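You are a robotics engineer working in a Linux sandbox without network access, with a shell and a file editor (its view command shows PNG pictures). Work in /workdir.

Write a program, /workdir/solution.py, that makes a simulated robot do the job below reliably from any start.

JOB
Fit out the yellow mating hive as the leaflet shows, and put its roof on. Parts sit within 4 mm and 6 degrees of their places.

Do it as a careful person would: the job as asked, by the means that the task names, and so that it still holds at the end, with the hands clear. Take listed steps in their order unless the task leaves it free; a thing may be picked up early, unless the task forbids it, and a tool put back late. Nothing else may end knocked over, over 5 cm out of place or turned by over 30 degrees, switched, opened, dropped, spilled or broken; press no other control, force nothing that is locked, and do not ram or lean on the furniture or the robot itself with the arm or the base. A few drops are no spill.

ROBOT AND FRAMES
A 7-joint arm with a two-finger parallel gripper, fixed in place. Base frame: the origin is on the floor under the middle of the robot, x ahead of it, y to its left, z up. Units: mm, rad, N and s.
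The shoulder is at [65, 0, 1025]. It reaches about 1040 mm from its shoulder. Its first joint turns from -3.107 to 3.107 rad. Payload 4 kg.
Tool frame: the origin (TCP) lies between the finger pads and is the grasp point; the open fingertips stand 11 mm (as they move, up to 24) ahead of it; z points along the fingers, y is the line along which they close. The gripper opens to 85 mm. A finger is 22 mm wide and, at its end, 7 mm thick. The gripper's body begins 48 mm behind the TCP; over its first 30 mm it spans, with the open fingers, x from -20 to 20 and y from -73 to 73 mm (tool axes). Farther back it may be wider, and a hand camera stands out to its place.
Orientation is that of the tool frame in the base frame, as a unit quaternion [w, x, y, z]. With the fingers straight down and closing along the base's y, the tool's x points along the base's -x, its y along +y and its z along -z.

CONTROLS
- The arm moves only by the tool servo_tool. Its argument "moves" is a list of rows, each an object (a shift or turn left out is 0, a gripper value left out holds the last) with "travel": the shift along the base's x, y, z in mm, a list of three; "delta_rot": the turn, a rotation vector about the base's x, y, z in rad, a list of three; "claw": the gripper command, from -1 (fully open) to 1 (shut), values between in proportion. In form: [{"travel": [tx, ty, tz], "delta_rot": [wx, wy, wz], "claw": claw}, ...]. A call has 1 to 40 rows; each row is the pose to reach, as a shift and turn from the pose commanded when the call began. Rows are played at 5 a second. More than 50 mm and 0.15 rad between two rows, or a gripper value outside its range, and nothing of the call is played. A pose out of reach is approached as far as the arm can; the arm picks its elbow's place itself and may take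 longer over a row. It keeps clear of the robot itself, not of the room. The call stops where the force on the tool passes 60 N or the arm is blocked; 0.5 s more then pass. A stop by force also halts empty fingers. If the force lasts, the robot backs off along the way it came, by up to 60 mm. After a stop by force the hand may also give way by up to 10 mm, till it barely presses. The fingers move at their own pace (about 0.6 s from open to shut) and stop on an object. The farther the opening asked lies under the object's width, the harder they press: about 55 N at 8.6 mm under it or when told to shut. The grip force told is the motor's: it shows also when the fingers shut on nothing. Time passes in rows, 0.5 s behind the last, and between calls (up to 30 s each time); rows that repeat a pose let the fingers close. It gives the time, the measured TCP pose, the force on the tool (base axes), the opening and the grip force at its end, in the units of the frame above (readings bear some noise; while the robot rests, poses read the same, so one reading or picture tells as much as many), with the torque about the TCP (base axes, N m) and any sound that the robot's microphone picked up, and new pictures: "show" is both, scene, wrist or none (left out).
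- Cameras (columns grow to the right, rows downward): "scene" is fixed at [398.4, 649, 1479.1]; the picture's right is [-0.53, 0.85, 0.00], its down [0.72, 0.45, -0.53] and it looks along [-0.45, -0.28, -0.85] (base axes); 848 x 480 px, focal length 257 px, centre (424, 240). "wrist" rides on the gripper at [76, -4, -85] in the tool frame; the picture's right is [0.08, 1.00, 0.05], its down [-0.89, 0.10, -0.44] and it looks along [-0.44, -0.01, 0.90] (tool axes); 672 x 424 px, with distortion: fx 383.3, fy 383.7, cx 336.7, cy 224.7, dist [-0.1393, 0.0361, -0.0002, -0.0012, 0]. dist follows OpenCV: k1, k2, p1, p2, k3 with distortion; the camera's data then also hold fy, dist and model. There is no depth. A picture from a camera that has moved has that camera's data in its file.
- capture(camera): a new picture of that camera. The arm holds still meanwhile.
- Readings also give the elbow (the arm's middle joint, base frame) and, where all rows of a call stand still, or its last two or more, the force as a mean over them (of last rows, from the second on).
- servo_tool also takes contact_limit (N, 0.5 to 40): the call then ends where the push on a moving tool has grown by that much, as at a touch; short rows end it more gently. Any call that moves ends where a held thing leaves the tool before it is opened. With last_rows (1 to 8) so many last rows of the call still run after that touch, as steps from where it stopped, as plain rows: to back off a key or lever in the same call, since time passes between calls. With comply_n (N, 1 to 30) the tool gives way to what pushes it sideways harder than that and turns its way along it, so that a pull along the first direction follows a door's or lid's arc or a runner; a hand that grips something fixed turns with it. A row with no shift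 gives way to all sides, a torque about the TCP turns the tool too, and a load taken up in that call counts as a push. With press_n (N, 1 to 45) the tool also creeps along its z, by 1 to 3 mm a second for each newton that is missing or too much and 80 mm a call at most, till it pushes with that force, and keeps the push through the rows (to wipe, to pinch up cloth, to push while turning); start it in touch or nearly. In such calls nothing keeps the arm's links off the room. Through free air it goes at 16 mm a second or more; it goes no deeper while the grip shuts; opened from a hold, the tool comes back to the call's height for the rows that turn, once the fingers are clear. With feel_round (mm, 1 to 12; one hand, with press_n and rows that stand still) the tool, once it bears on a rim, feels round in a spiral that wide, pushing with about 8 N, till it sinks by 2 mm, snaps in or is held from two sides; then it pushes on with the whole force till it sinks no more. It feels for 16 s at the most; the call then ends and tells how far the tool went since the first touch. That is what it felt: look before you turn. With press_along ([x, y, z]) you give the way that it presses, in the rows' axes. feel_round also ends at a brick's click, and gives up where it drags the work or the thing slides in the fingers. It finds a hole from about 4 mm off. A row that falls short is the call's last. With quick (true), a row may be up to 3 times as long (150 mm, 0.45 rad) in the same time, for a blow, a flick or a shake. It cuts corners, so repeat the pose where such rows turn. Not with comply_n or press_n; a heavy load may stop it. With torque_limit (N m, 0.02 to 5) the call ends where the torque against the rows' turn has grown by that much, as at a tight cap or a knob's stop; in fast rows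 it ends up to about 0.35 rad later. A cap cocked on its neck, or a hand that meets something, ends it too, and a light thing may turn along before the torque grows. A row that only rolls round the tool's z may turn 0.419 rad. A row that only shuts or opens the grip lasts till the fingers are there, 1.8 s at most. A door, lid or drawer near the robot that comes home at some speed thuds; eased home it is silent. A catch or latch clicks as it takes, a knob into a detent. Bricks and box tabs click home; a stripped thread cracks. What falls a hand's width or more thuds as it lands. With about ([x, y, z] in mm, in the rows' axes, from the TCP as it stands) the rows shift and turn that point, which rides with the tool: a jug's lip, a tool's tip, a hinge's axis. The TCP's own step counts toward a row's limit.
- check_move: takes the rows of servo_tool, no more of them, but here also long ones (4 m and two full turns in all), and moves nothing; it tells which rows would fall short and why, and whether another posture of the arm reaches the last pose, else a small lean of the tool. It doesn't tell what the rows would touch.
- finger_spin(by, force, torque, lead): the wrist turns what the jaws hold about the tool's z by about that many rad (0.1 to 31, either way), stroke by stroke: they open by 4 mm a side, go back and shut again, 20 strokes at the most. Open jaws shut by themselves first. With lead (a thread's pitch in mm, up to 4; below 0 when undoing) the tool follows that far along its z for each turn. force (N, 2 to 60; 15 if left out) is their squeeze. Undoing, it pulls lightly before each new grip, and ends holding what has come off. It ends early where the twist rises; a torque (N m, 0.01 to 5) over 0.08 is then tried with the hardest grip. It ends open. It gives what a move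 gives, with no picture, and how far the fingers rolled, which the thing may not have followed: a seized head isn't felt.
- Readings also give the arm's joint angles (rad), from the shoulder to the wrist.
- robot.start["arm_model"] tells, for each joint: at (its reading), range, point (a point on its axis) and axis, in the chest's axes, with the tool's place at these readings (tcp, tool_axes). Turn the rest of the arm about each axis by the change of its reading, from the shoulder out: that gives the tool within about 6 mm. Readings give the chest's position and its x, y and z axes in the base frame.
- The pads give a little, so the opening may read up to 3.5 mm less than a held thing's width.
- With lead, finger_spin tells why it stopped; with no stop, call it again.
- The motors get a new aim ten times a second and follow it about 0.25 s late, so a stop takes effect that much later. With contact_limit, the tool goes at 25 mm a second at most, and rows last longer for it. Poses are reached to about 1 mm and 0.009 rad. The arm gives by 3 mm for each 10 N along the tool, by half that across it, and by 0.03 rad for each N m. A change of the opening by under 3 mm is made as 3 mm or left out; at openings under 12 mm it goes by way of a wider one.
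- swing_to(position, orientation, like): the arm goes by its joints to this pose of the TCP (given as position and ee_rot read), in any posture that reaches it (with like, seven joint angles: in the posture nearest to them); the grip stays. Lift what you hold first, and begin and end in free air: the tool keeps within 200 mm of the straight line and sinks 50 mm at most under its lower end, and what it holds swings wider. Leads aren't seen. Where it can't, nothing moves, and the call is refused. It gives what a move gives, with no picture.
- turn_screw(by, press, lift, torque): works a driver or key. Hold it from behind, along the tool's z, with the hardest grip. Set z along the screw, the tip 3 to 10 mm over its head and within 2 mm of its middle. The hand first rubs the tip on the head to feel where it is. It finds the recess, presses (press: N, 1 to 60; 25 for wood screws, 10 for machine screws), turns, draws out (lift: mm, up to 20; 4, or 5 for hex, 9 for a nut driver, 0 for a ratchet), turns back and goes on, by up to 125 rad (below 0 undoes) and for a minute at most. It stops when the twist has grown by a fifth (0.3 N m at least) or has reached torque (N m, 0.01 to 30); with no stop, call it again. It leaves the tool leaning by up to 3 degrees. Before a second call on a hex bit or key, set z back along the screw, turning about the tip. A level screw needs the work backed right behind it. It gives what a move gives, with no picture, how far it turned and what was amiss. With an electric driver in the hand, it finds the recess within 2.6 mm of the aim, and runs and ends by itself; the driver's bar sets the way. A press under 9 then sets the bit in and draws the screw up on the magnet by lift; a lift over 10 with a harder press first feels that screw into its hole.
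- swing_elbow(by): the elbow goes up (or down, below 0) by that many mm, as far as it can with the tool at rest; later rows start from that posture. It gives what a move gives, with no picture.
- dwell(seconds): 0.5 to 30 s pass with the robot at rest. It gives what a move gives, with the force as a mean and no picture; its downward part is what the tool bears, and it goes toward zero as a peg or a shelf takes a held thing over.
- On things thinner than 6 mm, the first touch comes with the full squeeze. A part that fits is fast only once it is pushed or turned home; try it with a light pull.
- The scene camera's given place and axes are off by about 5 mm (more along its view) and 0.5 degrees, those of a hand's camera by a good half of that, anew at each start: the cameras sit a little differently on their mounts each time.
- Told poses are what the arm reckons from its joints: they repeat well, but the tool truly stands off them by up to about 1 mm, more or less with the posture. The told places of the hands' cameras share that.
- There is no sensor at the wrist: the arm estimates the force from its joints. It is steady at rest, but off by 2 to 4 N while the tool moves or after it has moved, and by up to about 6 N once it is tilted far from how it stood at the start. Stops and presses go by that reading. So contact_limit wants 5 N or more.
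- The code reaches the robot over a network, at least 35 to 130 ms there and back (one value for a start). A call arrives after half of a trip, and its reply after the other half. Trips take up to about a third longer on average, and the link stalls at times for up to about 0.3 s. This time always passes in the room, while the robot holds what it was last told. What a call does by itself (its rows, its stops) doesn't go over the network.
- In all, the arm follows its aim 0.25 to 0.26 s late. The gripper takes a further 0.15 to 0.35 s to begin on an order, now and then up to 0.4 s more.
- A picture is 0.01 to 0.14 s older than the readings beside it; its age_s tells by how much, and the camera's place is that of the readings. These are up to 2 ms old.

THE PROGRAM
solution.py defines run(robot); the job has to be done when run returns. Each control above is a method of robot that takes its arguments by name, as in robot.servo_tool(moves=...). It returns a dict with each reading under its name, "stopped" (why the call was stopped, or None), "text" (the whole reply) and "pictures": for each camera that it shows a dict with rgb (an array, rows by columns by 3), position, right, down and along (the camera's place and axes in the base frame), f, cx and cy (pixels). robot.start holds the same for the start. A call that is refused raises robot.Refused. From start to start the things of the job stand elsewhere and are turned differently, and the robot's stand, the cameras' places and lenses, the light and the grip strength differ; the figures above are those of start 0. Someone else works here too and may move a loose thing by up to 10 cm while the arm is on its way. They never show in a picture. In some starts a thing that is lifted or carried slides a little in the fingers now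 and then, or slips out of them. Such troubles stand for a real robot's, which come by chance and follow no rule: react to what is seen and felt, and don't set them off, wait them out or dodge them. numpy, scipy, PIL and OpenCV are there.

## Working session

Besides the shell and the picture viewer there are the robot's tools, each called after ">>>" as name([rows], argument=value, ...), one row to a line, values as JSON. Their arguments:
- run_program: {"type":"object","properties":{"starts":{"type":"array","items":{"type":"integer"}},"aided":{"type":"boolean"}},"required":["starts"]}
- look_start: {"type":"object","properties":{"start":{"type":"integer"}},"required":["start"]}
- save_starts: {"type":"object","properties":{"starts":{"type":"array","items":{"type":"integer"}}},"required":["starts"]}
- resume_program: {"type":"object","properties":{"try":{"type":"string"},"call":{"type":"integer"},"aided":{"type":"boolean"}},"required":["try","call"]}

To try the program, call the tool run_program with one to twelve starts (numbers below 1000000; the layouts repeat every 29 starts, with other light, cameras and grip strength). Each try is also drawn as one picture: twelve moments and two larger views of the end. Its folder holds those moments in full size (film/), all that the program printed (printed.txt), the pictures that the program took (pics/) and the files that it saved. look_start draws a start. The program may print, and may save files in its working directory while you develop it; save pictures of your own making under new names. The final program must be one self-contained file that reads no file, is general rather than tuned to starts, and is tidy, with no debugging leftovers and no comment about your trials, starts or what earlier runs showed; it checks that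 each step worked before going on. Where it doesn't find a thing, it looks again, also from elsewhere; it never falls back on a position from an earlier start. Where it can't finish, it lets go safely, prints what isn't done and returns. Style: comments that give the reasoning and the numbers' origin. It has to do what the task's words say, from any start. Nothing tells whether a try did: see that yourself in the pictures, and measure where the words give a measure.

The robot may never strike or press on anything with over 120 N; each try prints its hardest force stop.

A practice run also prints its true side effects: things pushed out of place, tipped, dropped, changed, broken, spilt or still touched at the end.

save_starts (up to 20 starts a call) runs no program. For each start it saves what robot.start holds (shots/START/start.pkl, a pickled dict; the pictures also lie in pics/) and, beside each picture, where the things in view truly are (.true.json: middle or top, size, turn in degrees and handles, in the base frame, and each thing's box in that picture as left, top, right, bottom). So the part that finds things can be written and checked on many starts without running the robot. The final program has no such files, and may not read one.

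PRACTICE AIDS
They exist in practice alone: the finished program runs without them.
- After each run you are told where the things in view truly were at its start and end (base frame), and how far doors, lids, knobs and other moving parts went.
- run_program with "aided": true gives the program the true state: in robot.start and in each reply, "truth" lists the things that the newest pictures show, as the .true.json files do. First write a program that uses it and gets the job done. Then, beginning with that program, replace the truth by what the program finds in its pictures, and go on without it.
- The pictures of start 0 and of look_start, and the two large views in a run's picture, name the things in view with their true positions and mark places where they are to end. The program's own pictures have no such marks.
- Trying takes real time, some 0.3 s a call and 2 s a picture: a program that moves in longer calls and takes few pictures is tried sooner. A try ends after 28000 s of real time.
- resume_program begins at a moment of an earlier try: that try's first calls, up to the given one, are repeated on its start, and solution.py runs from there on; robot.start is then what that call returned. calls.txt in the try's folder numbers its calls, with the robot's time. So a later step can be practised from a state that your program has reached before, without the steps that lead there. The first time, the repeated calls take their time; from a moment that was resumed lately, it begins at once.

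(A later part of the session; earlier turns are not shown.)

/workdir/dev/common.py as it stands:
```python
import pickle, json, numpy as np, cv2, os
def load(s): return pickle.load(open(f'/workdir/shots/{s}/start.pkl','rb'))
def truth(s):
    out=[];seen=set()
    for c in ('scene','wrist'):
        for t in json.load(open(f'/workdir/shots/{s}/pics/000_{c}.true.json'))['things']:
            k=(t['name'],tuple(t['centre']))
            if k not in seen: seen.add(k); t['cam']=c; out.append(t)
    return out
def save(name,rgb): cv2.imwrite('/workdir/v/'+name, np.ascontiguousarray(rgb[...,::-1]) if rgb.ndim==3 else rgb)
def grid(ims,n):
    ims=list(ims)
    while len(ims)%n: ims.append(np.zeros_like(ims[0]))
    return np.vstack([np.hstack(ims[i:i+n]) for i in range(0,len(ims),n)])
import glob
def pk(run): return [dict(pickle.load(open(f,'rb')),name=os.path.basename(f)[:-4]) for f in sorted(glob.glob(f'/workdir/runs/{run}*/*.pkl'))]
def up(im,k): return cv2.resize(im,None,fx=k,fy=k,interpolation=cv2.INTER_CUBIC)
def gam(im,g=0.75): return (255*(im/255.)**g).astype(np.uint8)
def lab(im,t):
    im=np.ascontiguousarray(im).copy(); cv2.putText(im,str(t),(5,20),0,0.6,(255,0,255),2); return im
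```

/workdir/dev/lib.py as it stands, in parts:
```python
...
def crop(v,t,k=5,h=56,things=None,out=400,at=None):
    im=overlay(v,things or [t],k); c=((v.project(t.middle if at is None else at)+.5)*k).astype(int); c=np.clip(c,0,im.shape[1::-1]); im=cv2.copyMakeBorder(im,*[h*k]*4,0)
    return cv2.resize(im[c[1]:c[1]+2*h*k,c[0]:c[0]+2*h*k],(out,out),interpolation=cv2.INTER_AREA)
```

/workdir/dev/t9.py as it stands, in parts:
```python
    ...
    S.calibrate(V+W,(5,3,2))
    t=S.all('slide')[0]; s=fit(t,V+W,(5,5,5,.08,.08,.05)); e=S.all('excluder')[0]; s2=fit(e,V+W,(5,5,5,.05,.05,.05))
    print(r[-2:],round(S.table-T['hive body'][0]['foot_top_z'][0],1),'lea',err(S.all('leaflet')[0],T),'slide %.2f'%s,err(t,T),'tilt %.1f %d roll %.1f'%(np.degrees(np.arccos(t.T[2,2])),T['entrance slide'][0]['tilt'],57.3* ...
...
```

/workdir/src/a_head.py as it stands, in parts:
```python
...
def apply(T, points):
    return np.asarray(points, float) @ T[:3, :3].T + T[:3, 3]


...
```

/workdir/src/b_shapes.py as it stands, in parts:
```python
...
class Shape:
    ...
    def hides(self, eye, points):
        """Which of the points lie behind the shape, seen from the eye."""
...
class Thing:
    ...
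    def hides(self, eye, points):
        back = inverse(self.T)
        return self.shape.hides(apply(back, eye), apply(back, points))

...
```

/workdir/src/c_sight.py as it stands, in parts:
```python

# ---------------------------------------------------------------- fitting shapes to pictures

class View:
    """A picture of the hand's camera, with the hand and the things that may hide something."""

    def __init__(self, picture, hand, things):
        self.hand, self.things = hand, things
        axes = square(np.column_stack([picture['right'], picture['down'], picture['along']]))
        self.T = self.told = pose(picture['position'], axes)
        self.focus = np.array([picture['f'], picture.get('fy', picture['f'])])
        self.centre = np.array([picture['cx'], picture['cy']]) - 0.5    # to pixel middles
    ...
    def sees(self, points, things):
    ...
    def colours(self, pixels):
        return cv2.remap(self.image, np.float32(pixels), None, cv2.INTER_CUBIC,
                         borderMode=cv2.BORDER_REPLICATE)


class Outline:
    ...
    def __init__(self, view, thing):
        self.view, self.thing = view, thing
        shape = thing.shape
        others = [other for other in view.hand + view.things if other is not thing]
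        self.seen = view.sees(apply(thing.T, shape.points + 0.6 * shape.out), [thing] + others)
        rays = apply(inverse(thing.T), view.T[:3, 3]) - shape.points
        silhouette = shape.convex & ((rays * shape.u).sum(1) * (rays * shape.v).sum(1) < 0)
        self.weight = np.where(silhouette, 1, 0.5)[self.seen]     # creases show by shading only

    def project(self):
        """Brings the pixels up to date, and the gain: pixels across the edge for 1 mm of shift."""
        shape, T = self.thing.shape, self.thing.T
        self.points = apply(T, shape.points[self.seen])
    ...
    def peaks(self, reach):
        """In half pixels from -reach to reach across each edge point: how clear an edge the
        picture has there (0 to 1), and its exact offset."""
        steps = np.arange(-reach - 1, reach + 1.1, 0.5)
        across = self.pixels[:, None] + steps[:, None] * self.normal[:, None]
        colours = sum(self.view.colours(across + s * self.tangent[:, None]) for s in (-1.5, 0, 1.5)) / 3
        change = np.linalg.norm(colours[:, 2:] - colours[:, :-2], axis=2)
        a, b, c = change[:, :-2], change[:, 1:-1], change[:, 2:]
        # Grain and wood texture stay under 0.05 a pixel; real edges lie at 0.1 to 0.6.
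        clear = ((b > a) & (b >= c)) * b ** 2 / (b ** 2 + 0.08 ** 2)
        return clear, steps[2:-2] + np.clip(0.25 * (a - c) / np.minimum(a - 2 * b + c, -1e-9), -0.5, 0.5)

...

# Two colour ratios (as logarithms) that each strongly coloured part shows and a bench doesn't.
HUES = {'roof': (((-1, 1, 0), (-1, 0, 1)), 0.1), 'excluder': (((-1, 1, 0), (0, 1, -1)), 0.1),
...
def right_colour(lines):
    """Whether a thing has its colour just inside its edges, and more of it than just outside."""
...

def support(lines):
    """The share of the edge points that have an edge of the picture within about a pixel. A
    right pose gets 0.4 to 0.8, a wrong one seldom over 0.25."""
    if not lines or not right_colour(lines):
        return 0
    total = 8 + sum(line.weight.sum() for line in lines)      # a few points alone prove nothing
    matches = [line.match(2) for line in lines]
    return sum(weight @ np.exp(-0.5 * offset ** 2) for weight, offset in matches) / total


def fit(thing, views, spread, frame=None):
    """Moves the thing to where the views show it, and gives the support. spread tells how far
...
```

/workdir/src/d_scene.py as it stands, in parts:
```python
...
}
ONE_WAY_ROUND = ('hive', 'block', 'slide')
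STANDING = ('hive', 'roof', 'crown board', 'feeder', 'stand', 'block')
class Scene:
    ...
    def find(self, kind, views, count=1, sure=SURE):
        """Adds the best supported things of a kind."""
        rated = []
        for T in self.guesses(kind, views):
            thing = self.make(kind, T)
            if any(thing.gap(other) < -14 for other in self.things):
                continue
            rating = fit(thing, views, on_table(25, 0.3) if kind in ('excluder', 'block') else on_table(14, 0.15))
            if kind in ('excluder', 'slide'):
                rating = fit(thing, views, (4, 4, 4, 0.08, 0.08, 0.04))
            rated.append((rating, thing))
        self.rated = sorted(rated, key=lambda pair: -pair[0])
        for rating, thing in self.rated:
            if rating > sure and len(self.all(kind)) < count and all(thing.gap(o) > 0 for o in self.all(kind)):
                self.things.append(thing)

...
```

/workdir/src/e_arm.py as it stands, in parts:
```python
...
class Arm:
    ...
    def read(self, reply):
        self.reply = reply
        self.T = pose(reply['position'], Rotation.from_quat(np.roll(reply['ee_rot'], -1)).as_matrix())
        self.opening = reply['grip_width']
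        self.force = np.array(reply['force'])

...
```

View /workdir/v/a.png

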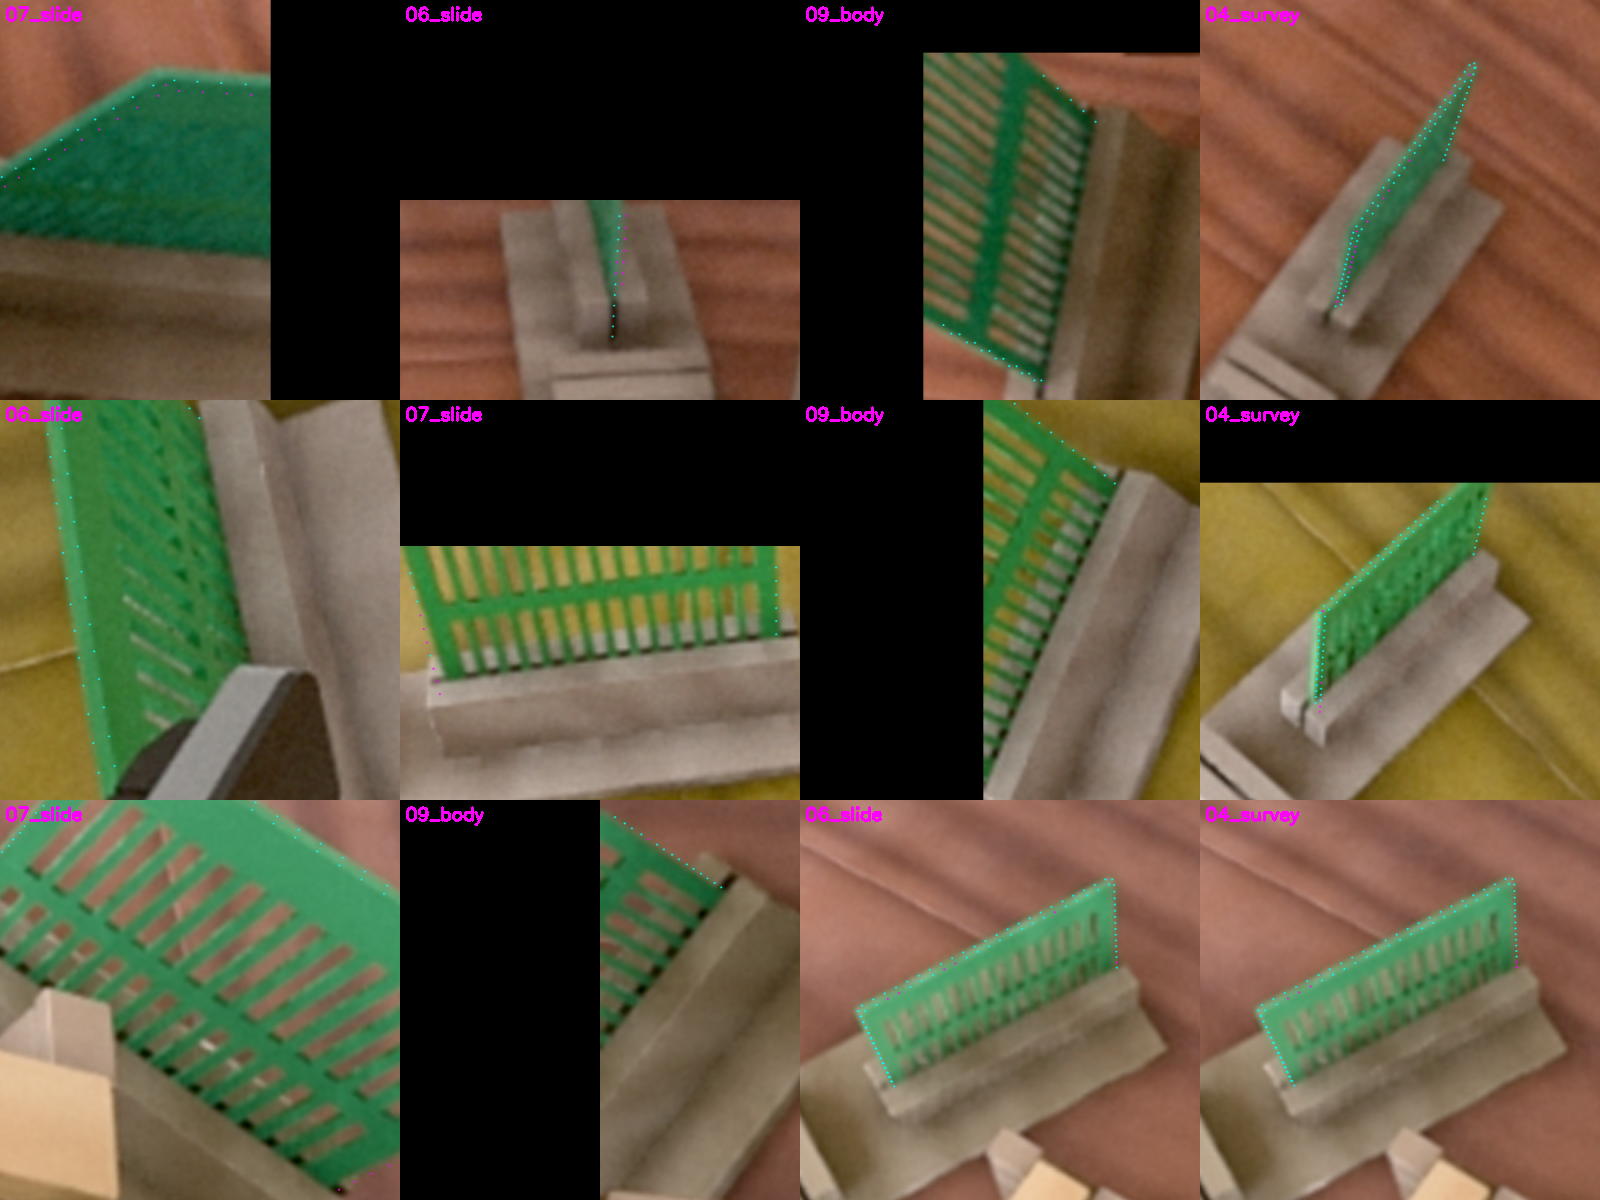

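```bash
cd /workdir && python - <<'E'
s=open('/workdir/src/c_sight.py').read()
a=s.index("# Two colour ratios"); b=s.index("def support(")
s=s[:a]+s[b:]
s=s.replace('''    if not lines or not right_colour(lines):
        return 0
''','')
s=s.replace('''class View:''','''# Two colour ratios (as logarithms) that mark a strongly coloured part, and the least they reach.
HUES = {'roof': (((-1, 1, 0), (-1, 0, 1)), 0.1), 'excluder': (((-1, 1, 0), (0, 1, -1)), 0.08),
        'slide': (((1, -1, 0), (1, 0, -1)), 0.3)}


class View:''').replace("to pictures\n\n# Two","to pictures\n\n# Two")
s=s.replace('''        self.weight = np.where(silhouette, 1, 0.5)[self.seen]     # creases show by shading only
''','''        self.weight = np.where(silhouette, 1, 0.5)[self.seen]     # creases show by shading only
        if thing.kind in HUES:
            beyond = shape.points + 0.6 * shape.out - 0.5 * rays
            self.contour = (silhouette & ~shape.hides(shape.points[0] + rays[0], beyond))[self.seen]
''')
s=s.replace("steps = np.arange(-reach - 1, reach + 1.1, 0.5)","steps = np.arange(-reach - 2, reach + 2.1, 0.5)")
s=s.replace("change = np.linalg.norm(colours[:, 2:] - colours[:, :-2], axis=2)","change = np.linalg.norm(colours[:, 4:-2] - colours[:, 2:-4], axis=2)")
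s=s.replace('''        return clear, steps[2:-2] + np''','''        if self.thing.kind in HUES:
            # The part's colour has to end at its contour, and to go on across its other edges.
            ratios, least = HUES[self.thing.kind]
            hue = (colours @ np.float32(ratios).T).min(2)
            outward = (self.thing.shape.out[self.seen] @ self.thing.T[:3, :3].T * self.gain).sum(1) > 0
            inner, outer = np.where(outward[:, None], (hue[:, :-8], hue[:, 8:]), (hue[:, 8:], hue[:, :-8]))
            fall = (inner - outer) / np.maximum(inner, 0.3)
            clear *= (inner > least) * np.clip(np.where(self.contour[:, None], 4 * fall, 2 - 3 * abs(fall)), 0, 1)
        return clear, steps[4:-4] + np''')
open('/workdir/src/c_sight.py','w').write(s)
s=open('/workdir/src/d_scene.py').read()
s=s.replace('''            if kind in ('excluder', 'slide'):
                rating = fit(thing, views, (4, 4, 4, 0.08, 0.08, 0.04))
''','''            if kind in PLAY:
                rating = fit(thing, views, PLAY[kind], thing.T)
''').replace('''ONE_WAY_ROUND =''','''# The excluder leans a little, and the slide may lie on something: spreads in their own axes.
PLAY = {'excluder': (5, 4, 0.7, 0.003, 0.08, 0.05), 'slide': (3, 7, 3, 0.11, 0.04, 0.06)}
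ONE_WAY_ROUND =''')
open('/workdir/src/d_scene.py','w').write(s)
s=open('/workdir/dev/t9.py').read()
s=s.replace("(5,5,5,.08,.08,.05)","PLAY['slide'],t.T").replace("(5,5,5,.05,.05,.05)","PLAY['excluder'],e.T")
open('/workdir/dev/t9.py','w').write(s)
E
cd dev; export OMP_NUM_THREADS=1; python t6.py 0 > o1 2>&1 & python t6.py 1 >o2 2>&1; wait; cat o1 o2 | grep roof | sed 's/crow.*excl/excl/; s/bloc.*slid/slid/'; python t9.py
```

```text
29 -1.9 lea 1,33,20/2 slide 0.73 -0,1,-1/-1 tilt 75.7 76 roll -0.3 low -0.1 0.3 exc 0.51 1,0,-2/2 [2.61 0.9 ] [-0.42 40.98  4.57]
30 2.7 lea 1,17,7/2 slide 0.76 -0,-1,5/1 tilt 76.9 76 roll 1.0 low 2.2 1.3 exc 0.55 0,-2,1/-0 [-2.28 -0.16] [ 5.09 43.09  4.14]
31 0.9 lea 3,17,15/-2 slide 0.71 0,1,1/-0 tilt 75.8 76 roll 0.3 low -0.5 -0.2 exc 0.60 1,1,-1/1 [-2.31  0.82] [ 3.92 42.07  3.66]
32 -0.9 lea 4,13,12/1 slide 0.74 0,0,-2/-0 tilt 74.8 76 roll 0.9 low -2.2 -0.7 exc 0.66 0,-1,-1/0 [ 0.14 -0.3 ] [ 1.48 42.42  6.18]
33 -1.1 lea 15,8,12/-3 slide 0.77 0,0,-1/0 tilt 75.4 76 roll -0.3 low -0.2 0.5 exc 0.56 1,-1,-1/2 [0.26 0.99] [ 2.54 41.5   5.95]
34 1.1 lea 3,6,6/2 slide 0.79 -0,-0,2/1 tilt 74.5 76 roll 0.9 low -0.9 1.0 exc 0.64 -0,0,2/-1 [ 2.58 -1.08] [-2.81 43.96  6.09]
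35 -1.8 lea 9,11,6/2 slide 0.78 -0,1,-1/-0 tilt 75.8 76 roll -1.3 low -0.1 0.4 exc 0.60 1,2,-3/2 [-1.25  2.46] [ 3.31 40.51  4.24]
36 0.5 lea 19,3,15/-2 slide 0.77 -0,0,0/1 tilt 75.7 76 roll 0.6 low -0.9 -0.5 exc 0.64 -0,0,-4/1 [0.84 0.57] [ 0.55 41.67  1.23]
37 -2.1 lea -264,67,20/26 slide 0.67 1,1,-2/-0 tilt 75.9 76 roll -0.8 low -0.8 -0.6 exc 0.48 1,1,-1/0 [ 1.9  -1.29] [-1.11 43.45  6.84]
38 2.0 lea -3,12,3/2 slide 0.73 1,-1,2/-0 tilt 75.3 76 roll -1.1 low -1.4 -0.3 exc 0.43 1,-1,-4/1 [-2.76  1.63] [ 4.09 40.7   0.01]
10 -4.0 lea 11,-4,-2/-1 slide 0.72 0,-0,-4/-0 tilt 80.4 81 roll 2.0 low 4.2 -0.5 exc 0.52 1,1,-2/1 [ 2.52 -0.88] [-17.33  35.77   7.38]
15 -4.3 lea 10,15,12/-1 slide 0.72 -1,2,-7/2 tilt 78.7 81 roll 0.8 low 1.8 -1.2 exc 0.59 -1,0,-10/1 [ 1.27 -0.24] [-0.31 42.86  0.58]
18 -1.7 lea 6,16,12/0 slide 0.63 -1,0,-1/1 tilt 90.2 90 roll -0.0 low 0.0 2.8 exc 0.58 0,1,1/-1 [ 2.81 -1.02] [-1.33 43.63  8.44]
```

```bash
cd /workdir/dev; tail -8 o1
```

```text
Traceback (most recent call last):
  File "/workdir/dev/t6.py", line 17, in <module>
    v=view_of(p,S.things); v.T=v.told@S.mount_error; row.append(round(float(S.align(v,S.all('hive')[0])),2)); V.append(v)
                                                                            ~~~~~~~^^^^^^^^^^^^^^^^^^^^
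TypeError: Scene.align() takes 2 positional arguments but 3 were given
```

```bash
cd /workdir/dev; sed -i "s/row.append(round(float(S.align(v,S.all('hive')\[0\])),2))/S.align(v)/" t6.py; export OMP_NUM_THREADS=1; python t6.py 0 > o1 2>&1 & python t6.py 1 >o2 2>&1; wait; cat o1 o2 | grep roof | sed 's/crow.*excl/excl/; s/bloc.*slid/slid/'; python t9.py | sed 's/slide.*exc/exc/'
```

```text
29 roof [0.4, 0.24] excl [0.35, 0.34, 0.34] slid [0.72, 0.54, 0.49] 
31 roof [0.53, 0.29] excl [0.44, 0.44, 0.43] slid [0.65, 0.48, 0.45] 
33 roof [0.52, 0.29] excl [0.42, 0.42, 0.42] slid [0.75, 0.39, 0.38] 
35 roof [0.54, 0.28] excl [0.45, 0.4, 0.4] slid [0.75, 0.56, 0.47] 
37 roof [0.34, 0.17] excl [0.38, 0.37, 0.36] slid [0.67, 0.43, 0.42] 
10 roof [0.63, 0.31] excl [0.42, 0.41, 0.37] slid [0.74, 0.46, 0.45] 
18 roof [0.52, 0.24] excl [0.42, 0.42, 0.4] slid [0.62, 0.61, 0.46] 
30 roof [0.36, 0.15] excl [0.44, 0.43, 0.43] slid [0.74, 0.61, 0.52] 
32 roof [0.47, 0.22] excl [0.54, 0.54, 0.53] slid [0.69, 0.68, 0.47] 
34 roof [0.47, 0.31] excl [0.44, 0.44, 0.43] slid [0.76, 0.53, 0.5] 
36 roof [0.56, 0.28] excl [0.5, 0.5, 0.49] slid [0.76, 0.57, 0.47] 
38 roof [0.43, 0.29] excl [0.39, 0.39, 0.38] slid [0.74, 0.56, 0.55] 
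15 roof [0.39, 0.23] excl [0.44, 0.43, 0.43] slid [0.71, 0.59, 0.54] 
29 -1.9 lea 1,33,20/2 exc 0.49 1,-1,-1/3 [0.37 0.04] [ 2.27 40.51  5.52]
30 2.7 lea 1,17,7/2 exc 0.61 0,0,3/0 [ 1.22 -0.01] [-0.01 42.91  5.6 ]
31 0.7 lea 3,17,15/-2 exc 0.64 1,1,1/1 [0.93 0.05] [ 0.51 42.7   6.15]
32 -0.9 lea 4,13,12/1 exc 0.66 -0,-1,-0/0 [ 0.82 -0.03] [ 0.45 42.07  6.36]
33 -1.1 lea 15,8,12/-3 exc 0.57 1,-1,-1/2 [0.67 0.01] [ 1.94 42.62  5.59]
34 1.0 lea 3,6,6/2 exc 0.63 1,-1,2/0 [0.39 0.02] [ 1.12 43.04  5.93]
35 -1.8 lea 9,11,6/2 exc 0.57 -1,4,-1/0 [3.38 0.11] [-3.93 42.34  5.74]
36 0.5 lea 19,3,15/-2 exc 0.67 -0,0,1/1 [0.93 0.  ] [ 0.4  42.23  6.21]
37 -2.1 lea -264,67,20/26 exc 0.49 1,1,-2/1 [1.16 0.06] [-0.18 42.06  5.84]
38 2.1 lea -3,12,3/2 exc 0.51 1,-1,1/0 [1.31 0.01] [ 0.88 42.1   5.06]
10 -4.0 lea 11,-4,-2/-1 exc 0.55 1,1,-4/1 [3.45 0.  ] [-18.28  35.15   5.82]
15 -4.3 lea 10,15,12/-1 exc 0.61 -1,0,-5/1 [1.25 0.01] [-0.32 42.42  5.89]
18 -1.7 lea 6,16,12/0 exc 0.59 0,0,-1/-0 [ 0.72 -0.03] [ 0.92 42.63  6.19]
```

```bash
cd /workdir/dev; cat > t11.py <<'E'
from lib import *
ims=[]
for r in ('012_start29','012_start35','012_start38','011_start15'):
    S,V=pickle.load(open(f'/tmp/sd_{r}.pkl','rb')); e=S.all('roof')[0]
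    C=[]
    for v in V:
        for c in e.shape.corners[8:16:2]:
            p=apply(e.T,c)
            if v.sees(np.array([p+5*Z,p-40*Z]),v.hand+S.all('hive')).all(): C.append((np.linalg.norm(p-v.T[:3,3]),v,p))
    C.sort(key=lambda c:c[0])
    ims+=[lab(crop(v,e,6,36,at=p),v.name) for _,v,p in C[:4]]
save('a.png',grid(ims[:12],4))
E
python t11.py
```

```text
(no output)
```

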